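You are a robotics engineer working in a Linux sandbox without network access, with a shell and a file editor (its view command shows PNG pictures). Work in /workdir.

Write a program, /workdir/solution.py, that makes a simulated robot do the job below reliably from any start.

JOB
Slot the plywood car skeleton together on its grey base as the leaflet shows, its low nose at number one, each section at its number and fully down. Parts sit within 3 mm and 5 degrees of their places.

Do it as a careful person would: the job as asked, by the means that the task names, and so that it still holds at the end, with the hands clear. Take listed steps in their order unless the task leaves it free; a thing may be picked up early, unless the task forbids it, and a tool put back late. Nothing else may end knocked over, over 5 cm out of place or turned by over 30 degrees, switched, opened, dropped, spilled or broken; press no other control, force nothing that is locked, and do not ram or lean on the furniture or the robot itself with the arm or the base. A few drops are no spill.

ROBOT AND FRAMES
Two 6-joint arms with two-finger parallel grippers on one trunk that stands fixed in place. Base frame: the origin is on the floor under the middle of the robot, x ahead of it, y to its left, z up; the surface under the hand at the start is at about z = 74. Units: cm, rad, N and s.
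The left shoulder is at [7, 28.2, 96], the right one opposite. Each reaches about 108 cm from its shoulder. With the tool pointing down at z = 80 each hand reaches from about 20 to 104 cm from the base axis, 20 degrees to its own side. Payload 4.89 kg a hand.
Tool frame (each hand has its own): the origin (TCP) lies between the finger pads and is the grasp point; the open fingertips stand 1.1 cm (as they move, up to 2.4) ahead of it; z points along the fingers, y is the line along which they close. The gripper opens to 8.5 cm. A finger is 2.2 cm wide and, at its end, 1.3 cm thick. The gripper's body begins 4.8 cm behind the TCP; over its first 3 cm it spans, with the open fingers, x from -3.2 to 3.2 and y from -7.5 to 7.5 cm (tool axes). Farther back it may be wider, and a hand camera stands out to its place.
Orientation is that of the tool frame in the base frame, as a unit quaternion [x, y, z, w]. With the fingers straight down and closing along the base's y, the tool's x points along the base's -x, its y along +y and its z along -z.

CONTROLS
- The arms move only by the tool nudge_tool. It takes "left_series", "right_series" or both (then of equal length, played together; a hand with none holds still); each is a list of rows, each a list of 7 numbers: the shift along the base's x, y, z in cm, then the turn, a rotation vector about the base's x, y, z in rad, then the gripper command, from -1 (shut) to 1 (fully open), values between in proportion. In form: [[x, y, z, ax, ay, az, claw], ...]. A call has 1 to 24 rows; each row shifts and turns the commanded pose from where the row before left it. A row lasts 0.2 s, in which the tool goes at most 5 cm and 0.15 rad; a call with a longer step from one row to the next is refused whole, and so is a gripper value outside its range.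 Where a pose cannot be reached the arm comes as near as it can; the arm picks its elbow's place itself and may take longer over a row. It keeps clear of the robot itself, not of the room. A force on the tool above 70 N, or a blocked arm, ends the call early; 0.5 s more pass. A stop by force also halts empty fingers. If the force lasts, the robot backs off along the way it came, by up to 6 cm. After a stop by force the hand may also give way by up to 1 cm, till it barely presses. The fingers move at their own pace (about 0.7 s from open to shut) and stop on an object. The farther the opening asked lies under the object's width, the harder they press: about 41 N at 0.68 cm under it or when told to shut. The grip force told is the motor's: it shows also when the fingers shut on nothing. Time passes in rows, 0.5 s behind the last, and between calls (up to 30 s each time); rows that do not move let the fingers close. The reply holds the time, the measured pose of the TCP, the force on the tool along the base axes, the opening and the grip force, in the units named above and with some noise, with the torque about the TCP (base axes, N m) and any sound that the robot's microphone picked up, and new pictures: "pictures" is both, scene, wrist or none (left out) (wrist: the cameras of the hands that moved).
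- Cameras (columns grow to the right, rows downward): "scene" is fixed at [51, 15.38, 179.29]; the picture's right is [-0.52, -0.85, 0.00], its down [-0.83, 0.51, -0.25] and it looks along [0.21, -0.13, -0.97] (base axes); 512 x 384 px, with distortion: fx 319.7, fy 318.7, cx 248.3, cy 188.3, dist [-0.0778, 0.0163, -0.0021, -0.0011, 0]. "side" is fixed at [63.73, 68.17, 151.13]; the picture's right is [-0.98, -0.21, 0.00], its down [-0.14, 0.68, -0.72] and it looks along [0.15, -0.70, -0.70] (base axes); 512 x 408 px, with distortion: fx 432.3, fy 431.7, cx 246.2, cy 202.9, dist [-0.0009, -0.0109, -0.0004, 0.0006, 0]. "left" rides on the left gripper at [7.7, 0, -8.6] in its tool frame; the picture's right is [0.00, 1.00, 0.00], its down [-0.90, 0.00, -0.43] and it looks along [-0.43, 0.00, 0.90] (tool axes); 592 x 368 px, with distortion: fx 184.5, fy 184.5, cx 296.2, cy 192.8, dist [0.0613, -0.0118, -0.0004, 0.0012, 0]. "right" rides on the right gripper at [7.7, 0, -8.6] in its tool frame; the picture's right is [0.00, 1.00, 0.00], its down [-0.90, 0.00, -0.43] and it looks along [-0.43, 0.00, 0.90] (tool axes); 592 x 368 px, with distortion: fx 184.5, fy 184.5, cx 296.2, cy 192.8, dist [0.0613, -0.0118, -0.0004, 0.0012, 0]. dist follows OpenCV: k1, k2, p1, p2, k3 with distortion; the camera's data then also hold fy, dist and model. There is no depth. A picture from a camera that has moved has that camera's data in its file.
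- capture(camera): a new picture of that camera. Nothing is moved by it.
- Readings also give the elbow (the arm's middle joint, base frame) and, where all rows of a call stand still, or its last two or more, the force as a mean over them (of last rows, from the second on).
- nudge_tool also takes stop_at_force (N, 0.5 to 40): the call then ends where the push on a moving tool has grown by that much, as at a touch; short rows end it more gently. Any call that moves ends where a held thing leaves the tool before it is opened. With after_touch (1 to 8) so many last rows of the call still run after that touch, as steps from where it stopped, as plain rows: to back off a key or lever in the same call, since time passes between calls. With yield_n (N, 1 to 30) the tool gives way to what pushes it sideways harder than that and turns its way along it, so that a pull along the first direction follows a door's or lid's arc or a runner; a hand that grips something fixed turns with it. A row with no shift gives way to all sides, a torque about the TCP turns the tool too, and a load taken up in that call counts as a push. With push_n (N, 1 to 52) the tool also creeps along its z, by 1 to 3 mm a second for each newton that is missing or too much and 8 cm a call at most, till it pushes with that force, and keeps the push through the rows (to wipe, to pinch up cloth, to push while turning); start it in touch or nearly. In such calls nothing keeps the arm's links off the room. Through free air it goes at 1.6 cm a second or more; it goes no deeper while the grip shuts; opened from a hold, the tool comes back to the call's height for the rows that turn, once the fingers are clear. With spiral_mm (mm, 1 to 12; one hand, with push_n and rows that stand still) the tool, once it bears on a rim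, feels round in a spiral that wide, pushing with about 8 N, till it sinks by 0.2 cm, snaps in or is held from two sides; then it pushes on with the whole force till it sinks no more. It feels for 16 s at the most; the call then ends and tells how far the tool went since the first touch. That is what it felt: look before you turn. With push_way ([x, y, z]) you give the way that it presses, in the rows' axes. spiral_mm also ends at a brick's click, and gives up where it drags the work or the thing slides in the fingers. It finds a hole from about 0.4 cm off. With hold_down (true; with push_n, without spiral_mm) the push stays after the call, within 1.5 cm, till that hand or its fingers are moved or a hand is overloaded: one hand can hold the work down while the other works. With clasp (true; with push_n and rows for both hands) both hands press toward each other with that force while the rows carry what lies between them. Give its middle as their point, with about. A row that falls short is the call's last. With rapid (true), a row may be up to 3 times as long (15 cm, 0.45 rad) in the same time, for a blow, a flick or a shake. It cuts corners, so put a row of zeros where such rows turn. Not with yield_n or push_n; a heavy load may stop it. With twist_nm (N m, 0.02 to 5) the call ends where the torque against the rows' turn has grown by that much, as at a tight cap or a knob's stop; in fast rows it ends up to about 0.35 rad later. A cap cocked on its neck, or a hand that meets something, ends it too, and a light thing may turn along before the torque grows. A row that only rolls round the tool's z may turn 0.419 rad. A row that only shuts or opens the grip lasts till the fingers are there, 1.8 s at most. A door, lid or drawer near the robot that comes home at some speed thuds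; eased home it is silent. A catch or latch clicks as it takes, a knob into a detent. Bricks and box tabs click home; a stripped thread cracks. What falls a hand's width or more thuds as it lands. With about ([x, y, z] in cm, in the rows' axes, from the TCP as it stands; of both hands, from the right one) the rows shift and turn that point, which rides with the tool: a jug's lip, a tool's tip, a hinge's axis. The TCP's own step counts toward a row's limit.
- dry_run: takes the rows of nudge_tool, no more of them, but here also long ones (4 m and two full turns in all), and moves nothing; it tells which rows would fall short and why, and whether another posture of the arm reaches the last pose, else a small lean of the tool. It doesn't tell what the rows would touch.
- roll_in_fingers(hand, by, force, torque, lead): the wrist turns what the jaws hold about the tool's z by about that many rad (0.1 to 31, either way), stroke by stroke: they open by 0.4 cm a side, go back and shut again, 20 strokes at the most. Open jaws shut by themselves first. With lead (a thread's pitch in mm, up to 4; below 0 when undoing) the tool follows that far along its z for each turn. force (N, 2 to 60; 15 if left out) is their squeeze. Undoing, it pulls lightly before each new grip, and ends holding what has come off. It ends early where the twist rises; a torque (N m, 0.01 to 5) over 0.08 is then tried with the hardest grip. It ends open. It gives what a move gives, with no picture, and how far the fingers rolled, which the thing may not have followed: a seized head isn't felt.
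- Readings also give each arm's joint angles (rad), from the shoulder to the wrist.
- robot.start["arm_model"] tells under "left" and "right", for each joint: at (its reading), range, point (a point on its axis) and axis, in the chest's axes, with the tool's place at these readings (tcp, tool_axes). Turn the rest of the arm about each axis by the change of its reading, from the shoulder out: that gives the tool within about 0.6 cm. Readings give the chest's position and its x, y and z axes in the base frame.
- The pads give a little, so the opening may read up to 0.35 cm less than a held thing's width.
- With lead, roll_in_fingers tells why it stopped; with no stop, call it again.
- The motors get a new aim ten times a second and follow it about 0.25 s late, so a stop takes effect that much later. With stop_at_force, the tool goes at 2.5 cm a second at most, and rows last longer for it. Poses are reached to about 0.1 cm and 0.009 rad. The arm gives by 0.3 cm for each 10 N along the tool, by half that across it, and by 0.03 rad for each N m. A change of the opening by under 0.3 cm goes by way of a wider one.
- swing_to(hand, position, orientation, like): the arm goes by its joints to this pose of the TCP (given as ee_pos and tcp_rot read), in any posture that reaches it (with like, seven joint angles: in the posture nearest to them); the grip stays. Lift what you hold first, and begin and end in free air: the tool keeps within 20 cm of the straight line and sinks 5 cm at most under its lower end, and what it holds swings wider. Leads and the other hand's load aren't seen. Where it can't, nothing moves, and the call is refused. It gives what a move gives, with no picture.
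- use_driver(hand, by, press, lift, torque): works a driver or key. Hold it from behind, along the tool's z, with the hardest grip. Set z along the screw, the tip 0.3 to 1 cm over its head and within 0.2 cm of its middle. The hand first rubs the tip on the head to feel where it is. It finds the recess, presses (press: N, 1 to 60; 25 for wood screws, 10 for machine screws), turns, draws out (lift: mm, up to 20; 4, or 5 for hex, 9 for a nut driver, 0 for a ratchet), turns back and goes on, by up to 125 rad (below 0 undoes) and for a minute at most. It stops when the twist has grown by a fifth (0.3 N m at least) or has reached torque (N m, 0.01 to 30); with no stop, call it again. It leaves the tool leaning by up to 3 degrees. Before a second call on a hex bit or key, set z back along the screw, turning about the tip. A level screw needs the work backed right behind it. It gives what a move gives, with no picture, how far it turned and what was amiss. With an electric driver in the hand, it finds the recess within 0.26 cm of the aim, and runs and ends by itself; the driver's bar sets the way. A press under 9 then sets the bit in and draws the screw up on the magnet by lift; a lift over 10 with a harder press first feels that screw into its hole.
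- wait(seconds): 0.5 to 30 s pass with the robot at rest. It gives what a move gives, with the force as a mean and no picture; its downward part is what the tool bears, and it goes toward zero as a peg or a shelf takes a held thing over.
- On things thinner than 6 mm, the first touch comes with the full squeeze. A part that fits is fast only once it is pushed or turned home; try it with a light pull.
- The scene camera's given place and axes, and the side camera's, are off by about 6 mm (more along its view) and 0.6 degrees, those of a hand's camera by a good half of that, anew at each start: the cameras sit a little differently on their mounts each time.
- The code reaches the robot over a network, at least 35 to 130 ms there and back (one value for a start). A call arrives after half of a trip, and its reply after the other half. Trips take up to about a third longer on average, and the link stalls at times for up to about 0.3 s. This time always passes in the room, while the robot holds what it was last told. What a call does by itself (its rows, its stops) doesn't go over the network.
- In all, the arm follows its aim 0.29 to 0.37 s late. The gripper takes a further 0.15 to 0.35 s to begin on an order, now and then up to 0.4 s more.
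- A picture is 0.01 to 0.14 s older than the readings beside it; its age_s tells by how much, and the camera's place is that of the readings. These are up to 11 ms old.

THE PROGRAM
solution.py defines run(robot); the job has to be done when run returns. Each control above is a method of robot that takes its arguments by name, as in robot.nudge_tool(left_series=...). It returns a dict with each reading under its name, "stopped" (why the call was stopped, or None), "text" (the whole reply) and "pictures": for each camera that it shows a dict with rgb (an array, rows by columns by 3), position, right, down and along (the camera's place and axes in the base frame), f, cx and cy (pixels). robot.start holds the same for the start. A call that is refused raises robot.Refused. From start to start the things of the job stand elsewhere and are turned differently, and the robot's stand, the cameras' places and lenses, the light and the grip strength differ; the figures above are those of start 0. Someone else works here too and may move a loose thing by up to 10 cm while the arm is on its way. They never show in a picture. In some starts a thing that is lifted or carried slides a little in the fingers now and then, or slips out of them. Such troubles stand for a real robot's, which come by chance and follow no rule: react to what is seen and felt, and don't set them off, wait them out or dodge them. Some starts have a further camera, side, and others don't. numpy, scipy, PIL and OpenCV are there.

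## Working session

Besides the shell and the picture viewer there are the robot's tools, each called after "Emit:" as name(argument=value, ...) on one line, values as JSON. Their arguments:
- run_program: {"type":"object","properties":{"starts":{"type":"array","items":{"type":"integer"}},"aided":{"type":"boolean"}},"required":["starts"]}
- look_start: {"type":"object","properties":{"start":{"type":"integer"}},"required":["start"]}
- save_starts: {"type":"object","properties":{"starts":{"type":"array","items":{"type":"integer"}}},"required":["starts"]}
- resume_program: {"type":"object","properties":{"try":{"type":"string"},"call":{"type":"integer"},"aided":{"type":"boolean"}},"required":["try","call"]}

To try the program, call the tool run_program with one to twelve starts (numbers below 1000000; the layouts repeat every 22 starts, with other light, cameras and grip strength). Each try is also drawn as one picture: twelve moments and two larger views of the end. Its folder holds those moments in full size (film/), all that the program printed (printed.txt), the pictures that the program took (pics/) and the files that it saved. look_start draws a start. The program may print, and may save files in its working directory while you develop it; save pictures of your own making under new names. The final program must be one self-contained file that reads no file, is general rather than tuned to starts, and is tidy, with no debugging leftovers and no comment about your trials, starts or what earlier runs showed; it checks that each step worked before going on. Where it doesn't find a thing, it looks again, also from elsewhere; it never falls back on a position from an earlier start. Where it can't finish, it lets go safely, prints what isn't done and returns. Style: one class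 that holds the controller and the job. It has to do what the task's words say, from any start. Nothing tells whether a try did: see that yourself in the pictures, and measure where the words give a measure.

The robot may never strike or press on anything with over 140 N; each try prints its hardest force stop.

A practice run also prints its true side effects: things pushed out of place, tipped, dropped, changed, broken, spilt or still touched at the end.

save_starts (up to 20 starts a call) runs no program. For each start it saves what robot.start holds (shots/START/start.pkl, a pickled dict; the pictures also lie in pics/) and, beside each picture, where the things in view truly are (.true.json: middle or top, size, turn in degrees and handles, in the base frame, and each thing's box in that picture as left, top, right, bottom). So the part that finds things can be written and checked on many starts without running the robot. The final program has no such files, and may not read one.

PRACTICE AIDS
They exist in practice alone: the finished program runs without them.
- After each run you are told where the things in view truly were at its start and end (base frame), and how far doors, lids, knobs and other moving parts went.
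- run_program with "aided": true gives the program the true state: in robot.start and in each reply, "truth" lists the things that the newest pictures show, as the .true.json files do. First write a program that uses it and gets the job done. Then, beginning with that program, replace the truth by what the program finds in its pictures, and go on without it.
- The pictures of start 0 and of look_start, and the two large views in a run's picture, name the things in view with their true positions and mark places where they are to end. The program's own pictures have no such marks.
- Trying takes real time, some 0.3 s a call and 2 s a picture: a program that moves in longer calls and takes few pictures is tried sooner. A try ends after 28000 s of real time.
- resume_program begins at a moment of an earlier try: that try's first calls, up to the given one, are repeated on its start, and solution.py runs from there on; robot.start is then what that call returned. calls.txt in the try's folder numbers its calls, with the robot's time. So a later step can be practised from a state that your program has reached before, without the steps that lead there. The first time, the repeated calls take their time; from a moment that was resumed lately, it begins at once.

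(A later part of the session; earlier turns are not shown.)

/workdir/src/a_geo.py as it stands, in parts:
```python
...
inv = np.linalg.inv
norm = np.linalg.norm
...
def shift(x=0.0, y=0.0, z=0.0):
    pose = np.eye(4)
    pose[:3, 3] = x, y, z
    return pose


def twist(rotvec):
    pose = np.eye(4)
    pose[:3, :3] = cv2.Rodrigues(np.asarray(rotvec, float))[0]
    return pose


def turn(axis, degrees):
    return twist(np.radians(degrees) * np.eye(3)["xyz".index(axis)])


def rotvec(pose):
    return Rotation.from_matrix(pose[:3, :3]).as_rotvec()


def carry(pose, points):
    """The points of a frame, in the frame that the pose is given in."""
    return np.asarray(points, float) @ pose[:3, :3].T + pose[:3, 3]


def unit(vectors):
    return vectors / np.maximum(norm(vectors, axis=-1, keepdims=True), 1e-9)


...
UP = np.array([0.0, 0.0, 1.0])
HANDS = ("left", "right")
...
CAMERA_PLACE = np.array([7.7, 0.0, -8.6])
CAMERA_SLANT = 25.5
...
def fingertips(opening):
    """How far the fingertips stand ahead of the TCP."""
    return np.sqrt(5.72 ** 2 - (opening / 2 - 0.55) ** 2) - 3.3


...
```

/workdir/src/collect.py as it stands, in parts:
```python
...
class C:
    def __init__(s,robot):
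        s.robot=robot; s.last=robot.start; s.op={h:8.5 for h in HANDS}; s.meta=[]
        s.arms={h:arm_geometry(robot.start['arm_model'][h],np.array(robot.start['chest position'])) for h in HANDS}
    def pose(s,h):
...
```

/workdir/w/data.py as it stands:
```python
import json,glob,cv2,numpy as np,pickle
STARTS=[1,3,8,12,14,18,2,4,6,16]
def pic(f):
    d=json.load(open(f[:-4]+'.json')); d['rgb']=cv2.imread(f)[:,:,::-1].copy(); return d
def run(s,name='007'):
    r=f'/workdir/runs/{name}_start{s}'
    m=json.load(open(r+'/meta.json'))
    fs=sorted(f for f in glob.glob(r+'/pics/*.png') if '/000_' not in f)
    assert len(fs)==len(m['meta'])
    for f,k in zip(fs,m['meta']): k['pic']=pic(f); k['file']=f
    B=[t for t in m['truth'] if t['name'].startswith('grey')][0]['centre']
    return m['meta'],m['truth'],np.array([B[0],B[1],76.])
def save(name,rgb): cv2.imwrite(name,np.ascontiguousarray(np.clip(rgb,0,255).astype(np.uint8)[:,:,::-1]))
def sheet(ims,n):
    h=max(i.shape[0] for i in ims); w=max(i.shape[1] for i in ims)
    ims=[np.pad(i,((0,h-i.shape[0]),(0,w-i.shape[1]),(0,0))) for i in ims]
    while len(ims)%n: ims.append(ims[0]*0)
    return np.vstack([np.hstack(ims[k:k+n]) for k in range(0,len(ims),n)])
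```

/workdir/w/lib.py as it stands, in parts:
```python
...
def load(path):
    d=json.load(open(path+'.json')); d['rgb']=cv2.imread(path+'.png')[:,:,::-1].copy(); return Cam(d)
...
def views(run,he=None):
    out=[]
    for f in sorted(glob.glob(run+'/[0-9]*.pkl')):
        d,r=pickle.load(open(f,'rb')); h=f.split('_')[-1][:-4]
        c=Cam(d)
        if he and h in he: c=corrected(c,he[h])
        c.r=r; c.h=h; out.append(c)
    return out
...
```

View /workdir/w/m.png

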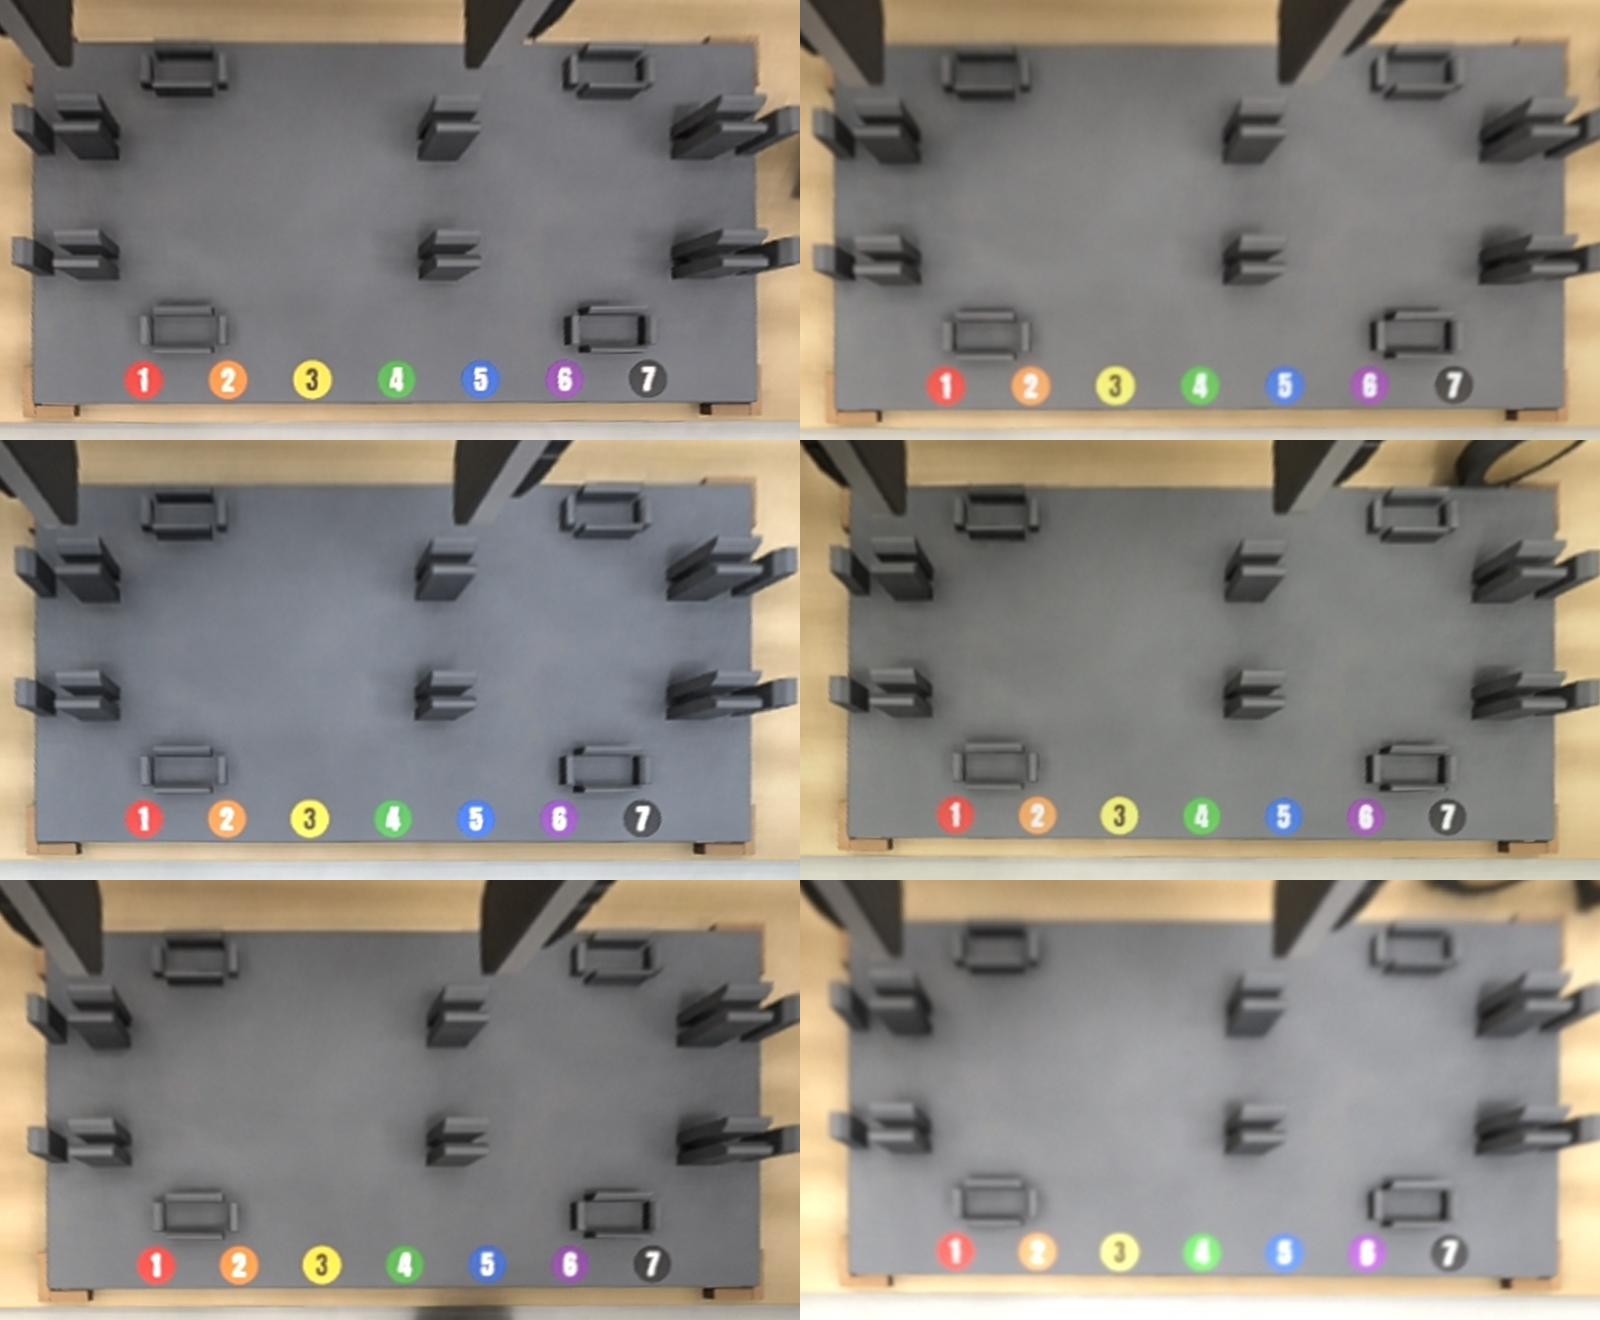

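```bash
cd /workdir && cat > src/b_see.py <<'E'


def gripper_boxes(opening):
    """The hand as boxes in the tool frame, each as its two opposite corners."""
    tip, pad = fingertips(opening), opening / 2
    horn = np.interp(opening, (2.0, 5.0), (-0.3, -2.4))
    finger = [((-1.1, pad, tip - 3.8), (1.1, pad + 0.7, tip)),
              ((-1.1, pad + 0.6, tip - 3.8), (1.1, pad + 1.3, tip - 0.6)),
              ((-1.9, pad + 0.6, -4.8), (1.9, min(pad + 3.6, 7.5), horn)),
              ((-1.9, 5.7, -4.8), (1.9, 7.5, -3.6))]
    body = [((-3.0, -4.0, -7.8), (3.0, 4.0, -4.8)), ((-1.9, -7.5, -9.0), (1.9, 7.5, -4.8)),
            ((-5.1, -1.5, -13.0), (-2.7, 1.5, -6.9)), ((-4.0, -4.5, -17.0), (4.0, 4.5, -7.7)),
            ((5.4, -2.6, -12.0), (10.2, 2.6, -7.0)), ((-6.0, -6.0, -30.0), (6.0, 6.0, -17.0))]
    return np.concatenate([finger, np.multiply(finger, (1, -1, 1)), body])


# ------------------------------------------------------------------ pictures

def make_view(camera, picture, opening=None):
    """A picture with its camera; for a hand's camera the fingers are masked out."""
    pose = shift(*picture["position"])
    axes = np.transpose([picture["right"], picture["down"], picture["along"]])
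    pose[:3, :3] = Rotation.from_matrix(axes).as_matrix()
    view = SimpleNamespace(
        camera=camera, pose=pose, image=picture["rgb"].astype(np.float32),
        focal=np.array([picture["f"], picture.get("fy", picture["f"])]),
        centre=np.array([picture["cx"], picture["cy"]]), dist=picture.get("dist", np.zeros(5)))
    free = np.zeros(view.image.shape[:2], np.uint8)
    free[2:-2, 2:-2] = 1
    if opening is not None:
        lens = shift(*CAMERA_PLACE) @ turn("y", -CAMERA_SLANT) @ turn("z", 90)
        for box in gripper_boxes(opening)[:10]:
            corners = carry(inv(lens), list(product(*box.T)))
            cv2.fillConvexPoly(free, cv2.convexHull(pixels(view, corners).astype(np.int32)), 0)
        free = cv2.erode(free, np.ones((9, 9), np.uint8))
    view.free = free.astype(np.float32)
    return view


def pixels(view, points):
    """Where points given in the camera's frame show in its picture."""
    flat = points[..., :2] / np.maximum(points[..., 2:], 0.45 * norm(points[..., :2], axis=-1, keepdims=True) + 1e-6)
    x, y = flat[..., 0], flat[..., 1]
    k1, k2, p1, p2, k3 = view.dist
    r2 = x * x + y * y
    gain = 1 + r2 * (k1 + r2 * (k2 + r2 * k3))
    bent = np.stack([x * gain + 2 * p1 * x * y + p2 * (r2 + 2 * x * x),
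                     y * gain + 2 * p2 * x * y + p1 * (r2 + 2 * y * y)], -1)
    return bent * view.focal + view.centre


def sample(image, places, border=cv2.BORDER_CONSTANT):
    """The image's values at pixel places, which may come in any shape."""
    flat = places.reshape(-1, 2).astype(np.float32)
    table = np.resize(flat, (len(flat) // 1024 + 1, 1024, 2))
    values = cv2.remap(image, table, None, cv2.INTER_LINEAR, borderMode=border)
    return values.reshape((-1,) + image.shape[2:])[:len(flat)].reshape(places.shape[:-1] + image.shape[2:])


def look_up(view, points):
    """The colours that a view shows at places in the base frame, and whether it shows them."""
    places = pixels(view, carry(inv(view.pose), points))
    return sample(view.image, places), sample(view.free, places) > 0.9


def lattice(xs, ys, z=0.0):
    return np.stack(np.meshgrid(xs, ys, [z], indexing="ij"), -1)[:, :, 0].astype(float)


def circle(count):
    angles = np.arange(count) * 2 * np.pi / count
    return np.stack([np.cos(angles), np.sin(angles), 0 * angles], -1)


def chroma(colours):
    return colours - np.mean(colours, axis=-1, keepdims=True)


def edge_points(points, along, outward, step=(0, 0, 0)):
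    """Points of an outline with its direction, its outside and the colour step met going out.

    A step of zero stands for any change of colour.
    """
    return np.stack(np.broadcast_arrays(points, along, outward, unit(np.asarray(step, float))), 1)


def find_edges(view, seen_as, edges, reach):
    """Looks across each point of an outline for the edge; seen_as is its frame in the camera's."""
    points, along, outward, step = edges.transpose(1, 0, 2)
    local = carry(seen_as, points)
    places = pixels(view, local)
    normals = unit(pixels(view, carry(seen_as, points + 0.01 * along)) - places)[:, ::-1] * (1, -1)
    outside = pixels(view, carry(seen_as, points + 0.01 * outward)) - places
    normals *= np.sign(np.sum(normals * outside, 1, keepdims=True))
    span = np.maximum(reach * view.focal[0] / np.maximum(local[:, 2:], 1.0), 1.5)
    offsets = np.arange(-np.ceil(span.max()) - 1, np.ceil(span.max()) + 1.1, 0.5)
    line = places[:, None] + normals[:, None] * offsets[:, None]
    rise = sample(view.image, line + normals[:, None]) - sample(view.image, line - normals[:, None])
    strength = np.where(step.any(1)[:, None], np.einsum("nsc,nc->ns", rise, step), norm(rise, axis=2))
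    peak = (strength >= np.roll(strength, 1, 1)) & (strength >= np.roll(strength, -1, 1))
    rank = peak * strength * (np.abs(offsets) <= span) * (1 - 0.4 * (offsets / span) ** 2)
    best, rows = np.clip(rank.argmax(1), 2, len(offsets) - 3), np.arange(len(points))
    before, top, after = (strength[rows, best + k] for k in (-2, 0, 2))
    offset = offsets[best] + np.clip(0.5 * (after - before) / np.maximum(2 * top - before - after, 1e-3), -0.5, 0.5)
    shown = (sample(view.free, line) + (np.abs(offsets) > span + 1)).min(1) > 0.9
    weight = shown * np.clip((rank[rows, best] - 4) / 16, 0, 1)
    return SimpleNamespace(points=points, places=places + normals * offset[:, None], normals=normals,
                           weight=weight, shown=shown, span=span[:, 0])


def fit_edges(views, outline, placing, spread, reaches):
    """Fits parameters so that an outline lies on the edges in the views.

    placing(params, view) is the outline's frame in that camera's, outline(eye) gives the
    edges seen from a place in that frame, spread is how far each parameter may be off.
    Returns the parameters and, for each view, the share of the shown outline that fits.
    """
    params, spread = np.zeros(len(spread)), np.asarray(spread, float)
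    for reach in reaches:
        frames = [placing(params, view) for view in views]
        found = [find_edges(view, frame, outline(inv(frame)[:3, 3]), reach) for view, frame in zip(views, frames)]

        def misses(values):
            return [np.sum((pixels(view, carry(placing(values, view), edge.points)) - edge.places) * edge.normals, 1)
                    for view, edge in zip(views, found)]

        weight = np.concatenate([edge.weight for edge in found])
        scale = np.concatenate([0.25 * edge.span for edge in found])
        miss = np.concatenate(misses(params))
        slopes = np.transpose([np.concatenate(misses(params + change)) - miss
                               for change in 0.01 * np.diag(spread)]) / 0.01
        change = np.zeros(len(spread))
        for loose in (4, 2, 1.5, 1, 1, 1):
            trust = weight / (1 + ((miss + slopes @ change) / (loose * scale)) ** 2) ** 2
            change = -np.linalg.solve((slopes.T * trust) @ slopes + np.eye(len(spread)),
                                      (slopes.T * trust) @ miss + params / spread)
        params = params + change * spread
    shares = [np.sum((edge.weight > 0.3) & (np.abs(miss) < 0.7)) / max(edge.shown.sum(), 0.3 * len(miss), 1)
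              for edge, miss in zip(found, misses(params))]
    return params, np.array(shares)


def nudged(values):
    """The pose made of three shifts and a rotation vector."""
    return shift(*values[:3]) @ twist(values[3:6])
E
cat > src/c_kit.py <<'E'


# ------------------------------------------------------------------- the kit

BASE_TOP = 76.0
TABLE, BOARD = -2.0, -1.2
BASE_HALF = (9.0, 18.1)
STATIONS = 12.6 - 4.2 * np.arange(7)
NUMBER_X, NUMBER_RADIUS = -7.87, 0.95
NUMBER_COLOURS = np.array([(235, 80, 75), (245, 160, 95), (245, 235, 100), (105, 190, 100),
                           (80, 120, 215), (160, 90, 180), (70, 70, 70)], float)
GREY, WOOD = np.array([128.0, 128.0, 130.0]), np.array([215.0, 182.0, 135.0])


def base_outline(eye):
    """The rims of the coloured numbers, and the sides of the plate that stand out against the board."""
    rim = circle(16)
    edges = [edge_points((NUMBER_X, y, 0) + NUMBER_RADIUS * rim, np.cross(UP, rim), rim, chroma(GREY - colour))
             for y, colour in zip(STATIONS, NUMBER_COLOURS[:6])]
    for axis, sign in product((0, 1), (1, -1)):
        if sign * eye[axis] < BASE_HALF[axis]:
            out, along = sign * np.eye(3)[axis], np.eye(3)[1 - axis]
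            steps = np.arange(-15.0, 15.1) if axis == 0 else np.r_[-6:-3.4:0.5, 0:2.1:0.5, 5.5:6.6:0.5]
            edges.append(edge_points(BASE_HALF[axis] * out + steps[:, None] * along, along, out, chroma(WOOD - GREY)))
    return np.concatenate(edges)


def match_base(view, around, radius, yaws, grain):
    """The best match of the plate's drawing in a view seen from above: its score and frame."""
    def tints(colours):
        logs = np.log(colours + 20)
        return (chroma(logs) + 0.08 * logs).astype(np.float32)

    steps = np.arange(-22, 22.01, grain)
    reach = np.arange(-radius - 22, radius + 22.01, grain)
    colours, shown = look_up(view, carry(around, lattice(reach, reach)))
    picture = tints(np.where(shown[..., None], colours, (WOOD + GREY) / 2))
    matches = []
    for yaw in yaws:
        x, y, _ = carry(turn("z", -yaw), lattice(steps, steps)).transpose(2, 0, 1)
        margin = np.maximum(np.abs(x) - BASE_HALF[0], np.abs(y) - BASE_HALF[1])
        drawing = np.where(margin[..., None] < 0, GREY, WOOD)
        for station, colour in zip(STATIONS, NUMBER_COLOURS):
            drawing[np.hypot(x - NUMBER_X, y - station) < NUMBER_RADIUS] = colour
        used = ((margin < 2.5) & (x > -BASE_HALF[0] - 1)).astype(np.float32)
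        scores = cv2.matchTemplate(picture, tints(drawing), cv2.TM_CCOEFF_NORMED, mask=used)
        scores = np.where(np.abs(scores) <= 1, scores, 0)
        i, j = np.unravel_index(scores.argmax(), scores.shape)
        matches.append((scores[i, j], around @ shift(i * grain - radius, j * grain - radius) @ turn("z", yaw)))
    return max(matches, key=lambda match: match[0])


def calibrate(views, kit):
    """The base's frame and each camera's true seat on its mount, from views of the base."""
    cameras = sorted({view.camera for view in views})

    def frame(params):
        return kit @ shift(*params[:3]) @ twist(params[3] * UP)

    def mount(params, camera):
        return nudged(params[4 + 6 * cameras.index(camera):])

    spread = [2.0, 2.0, 1.0, 0.1]
    for camera in cameras:
        spread += [0.3] * 3 + [0.006] * 3 if camera in HANDS else [0.8] * 3 + [0.012] * 3
    params, shares = fit_edges(
        views, base_outline, lambda params, view: inv(view.pose @ mount(params, view.camera)) @ frame(params),
        spread, (1.2, 0.8, 0.5, 0.3, 0.2, 0.2))
    return frame(params), {camera: mount(params, camera) for camera in cameras}, shares
E
cat > w/env.py <<'E'
import sys,glob,time; sys.path.insert(0,'/workdir/w')
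from data import *
for _f in sorted(glob.glob('/workdir/src/[a-y]_*.py')): exec(compile(open(_f).read(),_f,'exec'))
np.set_printoptions(precision=3,suppress=True,linewidth=170)
def mv(k):
    c=k['cam']; return make_view(c,k['pic'],k['hands'][c][1] if c in HANDS else None)
E
cat > w/t_cal.py <<'E'
from env import *
out={}
for s in STARTS:
    M,T,B=run(s); V=[mv(k) for k in M]
    t=time.time()
    sc,K=match_base(V[0],shift(75,0,BASE_TOP),40,range(0,360,5),0.5); t1=time.time()-t
    cal=[v for v,k in zip(V,M) if k['label']=='cal']
    sc2,K2=match_base(cal[2],K,3,np.arange(-4,4.1,1),0.2)
    t=time.time()
    K3,mo,sh=calibrate(cal+V[:2],K2)
    print(s,round(sc,2),K[:3,3]-B,round(sc2,2),K2[:3,3]-B,'->',K3[:3,3]-B,rotvec(K3)[2].round(4),round(t1,1),round(time.time()-t,1)); print('   ',sh.round(2))
    print('   ',{c:np.r_[m[:3,3],rotvec(m)*100].round(2).tolist() for c,m in mo.items()})
    out[s]=(K3,mo)
pickle.dump(out,open('/workdir/w/cal.pkl','wb'))
E
cd w && python3 t_cal.py
```

```text
1 0.9 [ 0.5 -0.5  0. ] 0.87 [-0.1  0.3  0. ] -> [ 0.006 -0.012  0.072] -0.0022 7.3 1.0
    [0.94 0.95 0.92 0.96 0.9  0.39 0.94 0.95 0.96 0.95 0.9  0.61 0.95 0.87]
    {'left': [-0.07, -0.04, 0.04, -0.71, -0.62, 0.15], 'right': [-0.07, 0.15, -0.25, -0.64, 0.32, 0.21], 'scene': [-0.28, 0.15, 1.23, -0.34, -0.25, 1.09], 'side': [0.27, 0.05, 0.39, 0.64, 0.57, -0.09]}
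3 0.89 [ 0.  -1.5  0. ] 0.87 [-0.4  0.1  0. ] -> [-0.063 -0.038  0.06 ] -0.0018 6.9 0.8
    [0.91 0.92 0.84 0.94 0.9  0.47 0.92 0.96 0.94 0.95 0.9  0.61 0.35 0.84]
    {'left': [-0.06, 0.27, 0.33, 0.07, -0.05, 0.3], 'right': [-0.08, -0.05, 0.43, -0.12, 0.24, -0.36], 'scene': [-0.01, -0.07, -0.12, 0.19, -0.06, -0.11], 'side': [-0.16, 0.08, 0.58, 0.12, 0.1, -0.02]}
8 0.89 [0.5 0.  0. ] 0.86 [-0.1  0.2  0. ] -> [-0.006  0.028  0.086] -0.0025 8.5 1.1
    [0.91 0.97 0.89 0.96 0.92 0.61 0.92 0.95 0.9  0.89 0.83 0.61 0.97 0.67]
    {'left': [-0.24, 0.21, -0.27, 0.03, -0.04, 0.18], 'right': [0.27, 0.1, -0.39, -0.23, -0.3, -0.03], 'scene': [-0.03, 0.14, 0.15, -0.11, 0.12, 0.26], 'side': [0.15, -0.21, 0.06, 0.24, 0.49, 0.09]}
12 0.89 [1. 0. 0.] 0.83 [ 0.  -0.2  0. ] -> [-0.045 -0.009  0.063] -0.0003 7.4 0.7
    [0.94 0.9  0.9  0.96 0.9  0.61 0.91 0.93 0.93 0.96 0.9  0.61 0.94 0.87]
    {'left': [0.25, 0.03, -0.58, -0.43, 0.14, -0.53], 'right': [0.06, 0.45, 0.28, -0.58, -0.02, 0.06], 'scene': [0.06, 0.36, 0.75, -0.82, 0.05, -0.12], 'side': [0.01, -0.02, 0.18, 0.16, 0.13, 0.19]}
14 0.89 [2.5 0.5 0. ] 0.87 [-0.5 -0.3  0. ] -> [-0.055 -0.081  0.06 ] 0.0022 6.7 0.9
    [0.92 0.91 0.92 0.96 0.92 0.61 0.94 0.96 0.96 0.97 0.92 0.57 0.19 0.94]
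    {'left': [0.27, 0.46, -0.16, 0.15, -0.27, -0.05], 'right': [-0.42, 0.24, -0.2, -0.64, 0.77, 0.15], 'scene': [0.13, 0.08, 0.29, -0.18, 0.39, -0.23], 'side': [0.31, 0.27, -0.08, -0.24, 0.36, -0.48]}
18 0.89 [2.  1.5 0. ] 0.82 [ 0.2 -0.1  0. ] -> [-0.073 -0.032  0.025] -0.0003 8.3 1.2
    [0.8  0.77 0.9  0.92 0.84 0.65 0.91 0.95 0.93 0.94 0.86 0.56 0.09 0.89]
    {'left': [0.11, -0.05, -0.57, 0.23, 0.5, -0.2], 'right': [-0.11, -0.1, 0.61, -0.69, 0.17, 0.22], 'scene': [-0.03, -0.11, 0.0, 0.35, -0.08, 0.02], 'side': [-0.08, 0.15, 0.19, -0.09, -0.33, -0.05]}
2 0.9 [0. 0. 0.] 0.88 [0. 0. 0.] -> [-0.02   0.004  0.046] -0.0014 9.2 1.1
    [0.97 0.92 0.93 0.94 0.9  0.63 0.95 0.95 0.96 0.97 0.89 0.63 0.96 0.91]
    {'left': [0.2, -0.15, 0.14, -0.08, -0.8, -0.3], 'right': [-0.15, -0.24, -0.25, -0.46, -0.13, -0.0], 'scene': [-0.07, -0.06, 0.05, -0.0, -0.13, -0.18], 'side': [-0.05, 0.06, -0.04, -0.27, 0.13, 0.08]}
4 0.9 [-0.5  0.   0. ] 0.86 [-0.1  0.   0. ] -> [-0.088 -0.059  0.037] -0.0011 7.4 0.7
    [0.88 0.88 0.88 0.94 0.9  0.59 0.95 0.95 0.95 0.96 0.92 0.66 0.93 0.93]
    {'left': [-0.05, 0.11, -0.35, -0.23, 0.3, 0.41], 'right': [0.25, 0.31, -1.14, -0.48, 0.61, -0.28], 'scene': [-0.02, -0.09, 0.35, 0.34, -0.09, -0.69], 'side': [-0.14, -0.09, 0.01, 0.06, -0.22, -0.16]}
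6 0.89 [0. 2. 0.] 0.86 [-0.2 -0.4  0. ] -> [-0.034 -0.085  0.075] 0.0012 7.8 1.3
    [0.94 0.94 0.79 0.94 0.9  0.38 0.91 0.96 0.95 0.97 0.93 0.61 0.23 0.9 ]
    {'left': [0.28, 0.06, 0.34, 0.22, 0.1, 0.16], 'right': [0.06, 0.07, -0.77, 0.07, 0.49, 0.0], 'scene': [-0.12, -0.19, 0.01, 0.36, -0.37, -0.43], 'side': [0.03, -0.31, 0.91, 0.65, 0.59, 0.25]}
16 0.9 [-0.5 -0.5  0. ] 0.85 [ 0.3 -0.1  0. ] -> [-0.052 -0.054  0.059] 0.0004 12.8 1.7
    [0.9  0.96 0.91 0.91 0.86 0.66 0.9  0.92 0.93 0.96 0.88 0.61 0.92 0.94]
    {'left': [0.05, -0.28, 0.14, 0.44, -0.2, 0.17], 'right': [0.53, -0.0, -0.03, -0.27, -0.15, 0.09], 'scene': [0.03, -0.17, 0.46, 0.23, 0.21, -0.6], 'side': [0.08, 0.23, 0.0, 0.18, 0.52, 0.03]}
```

```bash
cd /workdir && python3 - <<'E'
import re
s=open('src/c_kit.py').read()
a=s.index('def match_base'); b=s.index('def calibrate')
s=s[:a]+'''def match_base(view, around, radius, yaws, grain):
    """The best match of the plate's drawing in a view seen from above: its score and frame."""
    def tints(colours):
        logs = np.log(colours + 20)
        return (chroma(logs) + 0.08 * logs).astype(np.float32)

    xs, ys = np.arange(-10, 11.5, grain), np.arange(-20.5, 20.6, grain)
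    x, y, _ = lattice(xs, ys).transpose(2, 0, 1)
    drawing = np.where(((np.abs(x) < BASE_HALF[0]) & (np.abs(y) < BASE_HALF[1]))[..., None], GREY, WOOD)
    for station, colour in zip(STATIONS, NUMBER_COLOURS):
        drawing[np.hypot(x - NUMBER_X, y - station) < NUMBER_RADIUS] = colour
    area = lattice(np.arange(xs[0] - radius, xs[-1] + radius, grain), np.arange(ys[0] - radius, ys[-1] + radius, grain))
    matches = []
    for yaw in yaws:
        frame = around @ turn("z", yaw)
        colours, shown = look_up(view, carry(frame, area))
        picture = tints(np.where(shown[..., None], colours, (WOOD + GREY) / 2))
        scores = cv2.matchTemplate(picture, tints(drawing), cv2.TM_CCOEFF_NORMED)
        i, j = np.unravel_index(scores.argmax(), scores.shape)
        matches.append((scores[i, j], frame @ shift(i * grain - radius, j * grain - radius)))
    return max(matches, key=lambda match: match[0])


'''+s[b:]
s=s.replace("[0.3] * 3 + [0.006] * 3 if camera in HANDS else [0.8] * 3 + [0.012] * 3","[0.4, 0.4, 0.7] + [0.007] * 3 if camera in HANDS else [0.8, 0.8, 1.5] + [0.015] * 3")
s=s.replace("(1.2, 0.8, 0.5, 0.3, 0.2, 0.2)","(2.5, 1.8, 1.2, 0.8, 0.5, 0.3, 0.2, 0.2)")
open('src/c_kit.py','w').write(s)
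E
cat > w/t_cal.py <<'E'
from env import *
out={}
for s in STARTS:
    M,T,B=run(s); V=[mv(k) for k in M]
    t=time.time()
    sc,K=match_base(V[0],shift(75,0,BASE_TOP),45,range(0,360,5),0.6); t1=time.time()-t
    cal=[v for v,k in zip(V,M) if k['label']=='cal']
    cal=cal[:5]+cal[6:11]
    sc2,K2=match_base(cal[2],K,4,np.arange(-4,4.1,1),0.2)
    t=time.time()
    K3,mo,sh=calibrate(cal+V[:2],K2)
    print(s,round(sc,2),K[:3,3]-B,round(sc2,2),K2[:3,3]-B,'->',K3[:3,3]-B,rotvec(K3)[2].round(4),round(t1,1),round(time.time()-t,1)); print('   ',sh.round(2))
    for c in (cal[:5],cal[5:]):
        K4,m4,_=calibrate(c,K2); h=c[0].camera
        print('   ',h,K4[:3,3]-B,rotvec(K4)[2].round(4),np.r_[m4[h][:3,3],rotvec(m4[h])*100].round(2),np.r_[mo[h][:3,3],rotvec(mo[h])*100].round(2))
    out[s]=(K3,mo)
pickle.dump(out,open('/workdir/w/cal.pkl','wb'))
E
cd w && python3 t_cal.py
```

```text
1 0.92 [ 0.4 -0.3  0. ] 0.87 [-0.2  0.1  0. ] -> [ 0.005 -0.014  0.057] -0.0029 2.2 1.0
    [0.94 0.95 0.91 0.96 0.88 0.92 0.96 0.96 0.96 0.88 0.95 0.87]
    left [-0.004 -0.018  0.094] -0.0046 [-0.03 -0.05  0.03 -0.8  -0.81  0.29] [-0.06 -0.06  0.05 -0.78 -0.67  0.19]
    right [ 0.015 -0.017  0.016] -0.0048 [-0.06  0.1  -0.2  -0.71  0.23  0.42] [-0.07  0.13 -0.24 -0.7   0.31  0.26]
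3 0.9 [ 0.  -1.3  0. ] 0.87 [-0.4  0.1  0. ] -> [-0.064 -0.041  0.038] -0.0018 2.6 1.1
    [0.91 0.92 0.84 0.95 0.92 0.94 0.96 0.94 0.95 0.9  0.94 0.84]
    left [-0.083 -0.018  0.051] -0.0035 [ 0.03  0.26  0.32  0.08 -0.39  0.37] [-0.06  0.25  0.35  0.05 -0.04  0.3 ]
    right [-0.053 -0.064  0.017] -0.0039 [-0.08 -0.09  0.48 -0.17  0.16 -0.24] [-0.09 -0.08  0.46 -0.18  0.28 -0.37]
8 0.89 [0.  0.3 0. ] 0.86 [-0.2  0.3  0. ] -> [-0.008  0.027  0.063] -0.0027 2.3 1.0
    [0.94 0.98 0.89 0.96 0.9  0.92 0.95 0.92 0.89 0.86 0.97 0.65]
    left [0.004 0.033 0.092] -0.0023 [-0.25  0.22 -0.27  0.02  0.    0.19] [-0.24  0.19 -0.25  0.   -0.06  0.19]
    right [-0.028  0.02   0.016] -0.0018 [ 0.24  0.03 -0.33 -0.31 -0.19 -0.08] [ 0.27  0.09 -0.37 -0.26 -0.29 -0.01]
12 0.9 [1.2 0.1 0. ] 0.82 [-0.  -0.1  0. ] -> [-0.048 -0.011  0.048] -0.0004 2.2 1.0
    [0.94 0.91 0.89 0.96 0.9  0.9  0.93 0.93 0.97 0.91 0.95 0.87]
    left [-0.056  0.007  0.058] -0.0007 [ 0.3  -0.   -0.59 -0.52 -0.03 -0.5 ] [ 0.25 -0.01 -0.57 -0.53  0.13 -0.54]
    right [-0.037 -0.037  0.043] -0.0021 [ 0.05  0.42  0.31 -0.65 -0.06  0.15] [ 0.05  0.43  0.3  -0.64  0.    0.06]
14 0.9 [2.4 1.1 0. ] 0.86 [-0.4 -0.3  0. ] -> [-0.058 -0.081  0.041] 0.0024 2.7 1.2
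    [0.91 0.92 0.93 0.96 0.91 0.94 0.96 0.95 0.97 0.92 0.94 0.93]
    left [-0.075 -0.088  0.076] 0.0011 [ 0.29  0.44 -0.17  0.08 -0.38 -0.04] [ 0.28  0.45 -0.14  0.15 -0.28 -0.1 ]
    right [-0.035 -0.087 -0.003] -0.0013 [-0.4   0.2  -0.15 -0.68  0.63  0.44] [-0.43  0.22 -0.18 -0.67  0.82  0.12]
18 0.91 [1.8 1.7 0. ] 0.81 [ 0.2 -0.1  0. ] -> [-0.078 -0.034 -0.006] -0.0005 2.0 0.9
    [0.79 0.76 0.89 0.91 0.81 0.91 0.95 0.93 0.95 0.87 0.86 0.88]
    left [-0.09  -0.025  0.027] -0.0033 [ 0.16 -0.05 -0.57  0.21  0.34 -0.04] [ 0.12 -0.07 -0.54  0.21  0.49 -0.21]
    right [-0.077 -0.043 -0.014] 0.0003 [-0.13 -0.13  0.65 -0.7   0.24  0.18] [-0.12 -0.14  0.64 -0.75  0.21  0.25]
2 0.89 [0.  0.1 0. ] 0.87 [0.  0.1 0. ] -> [-0.023  0.003  0.031] -0.0019 1.9 1.0
    [0.94 0.93 0.93 0.95 0.86 0.95 0.95 0.96 0.97 0.9  0.96 0.91]
    left [-0.023  0.007  0.063] -0.0022 [ 0.23 -0.15  0.13 -0.14 -0.92 -0.26] [ 0.22 -0.17  0.16 -0.14 -0.91 -0.29]
    right [-0.021 -0.007 -0.004] -0.0034 [-0.14 -0.3  -0.21 -0.54 -0.2   0.12] [-0.15 -0.27 -0.24 -0.54 -0.14  0.03]
4 0.9 [-0.6  0.3  0. ] 0.86 [-0.2 -0.1  0. ] -> [-0.092 -0.06   0.021] -0.0015 2.1 1.1
    [0.85 0.89 0.88 0.94 0.89 0.95 0.95 0.94 0.95 0.91 0.93 0.93]
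    left [-0.106 -0.05   0.059] -0.0021 [-0.02  0.09 -0.37 -0.32  0.19  0.5 ] [-0.04  0.09 -0.34 -0.29  0.28  0.44]
    right [-0.072 -0.084 -0.022] -0.0051 [ 0.28  0.25 -1.09 -0.57  0.41 -0.03] [ 0.25  0.28 -1.13 -0.56  0.62 -0.27]
6 0.91 [0.  2.3 0. ] 0.86 [-0.2 -0.5  0. ] -> [-0.037 -0.084  0.06 ] 0.0016 2.6 1.1
    [0.92 0.96 0.81 0.94 0.9  0.91 0.96 0.94 0.97 0.93 0.52 0.9 ]
    left [-0.075 -0.084  0.093] -0.0023 [ 0.39  0.04  0.31  0.15 -0.36  0.3 ] [0.28 0.04 0.36 0.19 0.08 0.09]
    right [ 0.004 -0.107  0.007] -0.0038 [ 0.11  0.04 -0.71  0.05  0.19  0.37] [ 0.05  0.06 -0.76  0.02  0.55 -0.06]
16 0.9 [-0.6  0.1  0. ] 0.85 [ 0.2 -0.1  0. ] -> [-0.054 -0.052  0.03 ] 0.0009 2.5 1.3
    [0.87 0.96 0.9  0.92 0.87 0.9  0.93 0.93 0.96 0.9  0.93 0.94]
    left [-0.08  -0.059  0.061] -0.0022 [ 0.09 -0.33  0.14  0.31 -0.4   0.3 ] [ 0.05 -0.31  0.17  0.4  -0.19  0.1 ]
    right [-0.029 -0.062 -0.004] -0.0018 [ 0.56 -0.04  0.03 -0.31 -0.31  0.24] [ 0.53 -0.03 -0.   -0.34 -0.13  0.03]
```

```bash
cd /workdir/w && cat > t_model.py <<'E'
from env import *
cal=pickle.load(open('cal.pkl','rb'))
R=[]
for s in STARTS:
    M,T,B=run(s); V=[mv(k) for k in M if k['label'] in('cal','survey','rack')]
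    K,mo=cal[s]
    F=[]
    for v in V:
        fr=inv(v.pose@mo[v.camera])@K
        e=find_edges(v,fr,base_outline(inv(fr)[:3,3]),0.2)
        e.out=base_outline(inv(fr)[:3,3])[:,2]
        miss=np.sum((pixels(v,carry(fr,e.points))-e.places)*e.normals,1)
        e.weight=e.weight*(np.abs(miss)<0.8)
        F.append(e)
    K0=shift(*B)
    def res(p):
        out=[]
        for v,e in zip(V,F):
            P=e.points.copy(); n=96
            P[:n]+=np.repeat(p[12:30].reshape(6,3),16,0)
            o=e.out[n:]
            P[n:]+=o*((o[:,0]>.5)*p[30]+(o[:,0]<-.5)*p[31]+(o[:,1]>.5)*p[32]+(o[:,1]<-.5)*p[33])[:,None]
            P[n:,2]+=p[34]
            P[:n]+=e.out[:n]*p[35]
            m=nudged(p[:6] if v.camera=='left' else p[6:12])
            r=np.sum((pixels(v,carry(inv(v.pose@m)@K0,P))-e.places)*e.normals,1)
            r[:n]+=p[36]; r[n:]+=p[37]
            out.append(r*e.weight)
        return np.concatenate(out)
    r=least_squares(res,np.zeros(38),loss='soft_l1',f_scale=.2)
    p=r.x; R.append(p); f=r.fun[r.fun!=0]
    D=p[12:30].reshape(6,3)
    print(s,'rms',f.std().round(3),'dx',D[:,0],'dy',D[:,1],'dz',D[:,2],'edges',p[30:35],p[35:])
R=np.array(R); print(R.mean(0)[12:30].reshape(6,3),R.mean(0)[30:],R.std(0)[12:])
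E
python3 t_model.py
```

```text
1 rms 0.212 dx [ 0.019  0.014  0.014  0.007 -0.003 -0.011] dy [-0.016 -0.01  -0.006 -0.002  0.006  0.012] dz [0.062 0.061 0.053 0.052 0.054 0.056] edges [ 0.083  0.044  0.056  0.041 -0.035] [-0.048  0.472  0.017]
3 rms 0.212 dx [-0.069 -0.065 -0.066 -0.073 -0.081 -0.081] dy [-0.018 -0.024 -0.024 -0.031 -0.027 -0.03 ] dz [0.011 0.008 0.002 0.007 0.009 0.017] edges [ 0.035  0.132  0.072  0.13  -0.09 ] [-0.045  0.497 -0.028]
8 rms 0.217 dx [ 0.005  0.    -0.003 -0.008 -0.02  -0.025] dy [0.049 0.043 0.042 0.037 0.038 0.041] dz [0.048 0.045 0.038 0.039 0.05  0.054] edges [ 0.081  0.074  0.103  0.026 -0.012] [-0.044  0.452 -0.109]
12 rms 0.211 dx [-0.05  -0.049 -0.047 -0.05  -0.059 -0.063] dy [-0.    -0.004 -0.006 -0.011 -0.01  -0.011] dz [0.034 0.03  0.026 0.028 0.03  0.026] edges [ 0.039  0.107  0.076  0.078 -0.056] [-0.044  0.483  0.007]
14 rms 0.217 dx [-0.073 -0.069 -0.066 -0.063 -0.065 -0.065] dy [-0.086 -0.083 -0.084 -0.088 -0.085 -0.086] dz [0.03  0.031 0.028 0.032 0.038 0.041] edges [ 0.022  0.112 -0.019  0.14  -0.051] [-0.046  0.455  0.023]
18 rms 0.227 dx [-0.072 -0.069 -0.072 -0.079 -0.084 -0.093] dy [-0.021 -0.02  -0.022 -0.034 -0.031 -0.035] dz [-0.01  -0.023 -0.023 -0.018 -0.024 -0.015] edges [ 0.024  0.15   0.073  0.112 -0.111] [-0.034  0.481 -0.155]
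2 rms 0.201 dx [-0.009 -0.015 -0.017 -0.026 -0.036 -0.043] dy [0.016 0.014 0.014 0.009 0.013 0.013] dz [0.02  0.017 0.012 0.009 0.012 0.02 ] edges [ 0.054  0.083  0.083  0.046 -0.071] [-0.047  0.486 -0.008]
4 rms 0.211 dx [-0.081 -0.083 -0.085 -0.094 -0.107 -0.111] dy [-0.051 -0.05  -0.048 -0.054 -0.044 -0.048] dz [0.014 0.015 0.013 0.016 0.025 0.025] edges [ 0.022  0.166  0.048  0.154 -0.1  ] [-0.04   0.429 -0.123]
6 rms 0.232 dx [-0.048 -0.045 -0.045 -0.046 -0.05  -0.047] dy [-0.088 -0.088 -0.085 -0.087 -0.08  -0.082] dz [0.048 0.048 0.043 0.044 0.041 0.048] edges [ 0.049  0.089 -0.009  0.149 -0.044] [-0.054  0.501  0.032]
16 rms 0.227 dx [-0.054 -0.052 -0.053 -0.058 -0.064 -0.068] dy [-0.06  -0.055 -0.051 -0.051 -0.045 -0.042] dz [0.032 0.03  0.025 0.029 0.036 0.035] edges [ 0.041  0.113  0.015  0.112 -0.044] [-0.049  0.544 -0.126]
[[-0.043 -0.027  0.029]
 [-0.043 -0.028  0.026]
 [-0.044 -0.027  0.022]
 [-0.049 -0.031  0.024]
 [-0.057 -0.026  0.027]
 [-0.061 -0.027  0.031]] [ 0.045  0.107  0.05   0.099 -0.061 -0.045  0.48  -0.047] [0.034 0.042 0.02  0.031 0.039 0.022 0.03  0.039 0.021 0.03  0.039 0.02  0.03  0.037 0.022 0.029 0.039 0.02  0.021 0.035 0.039 0.045 0.03  0.005 0.03  0.069]
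```

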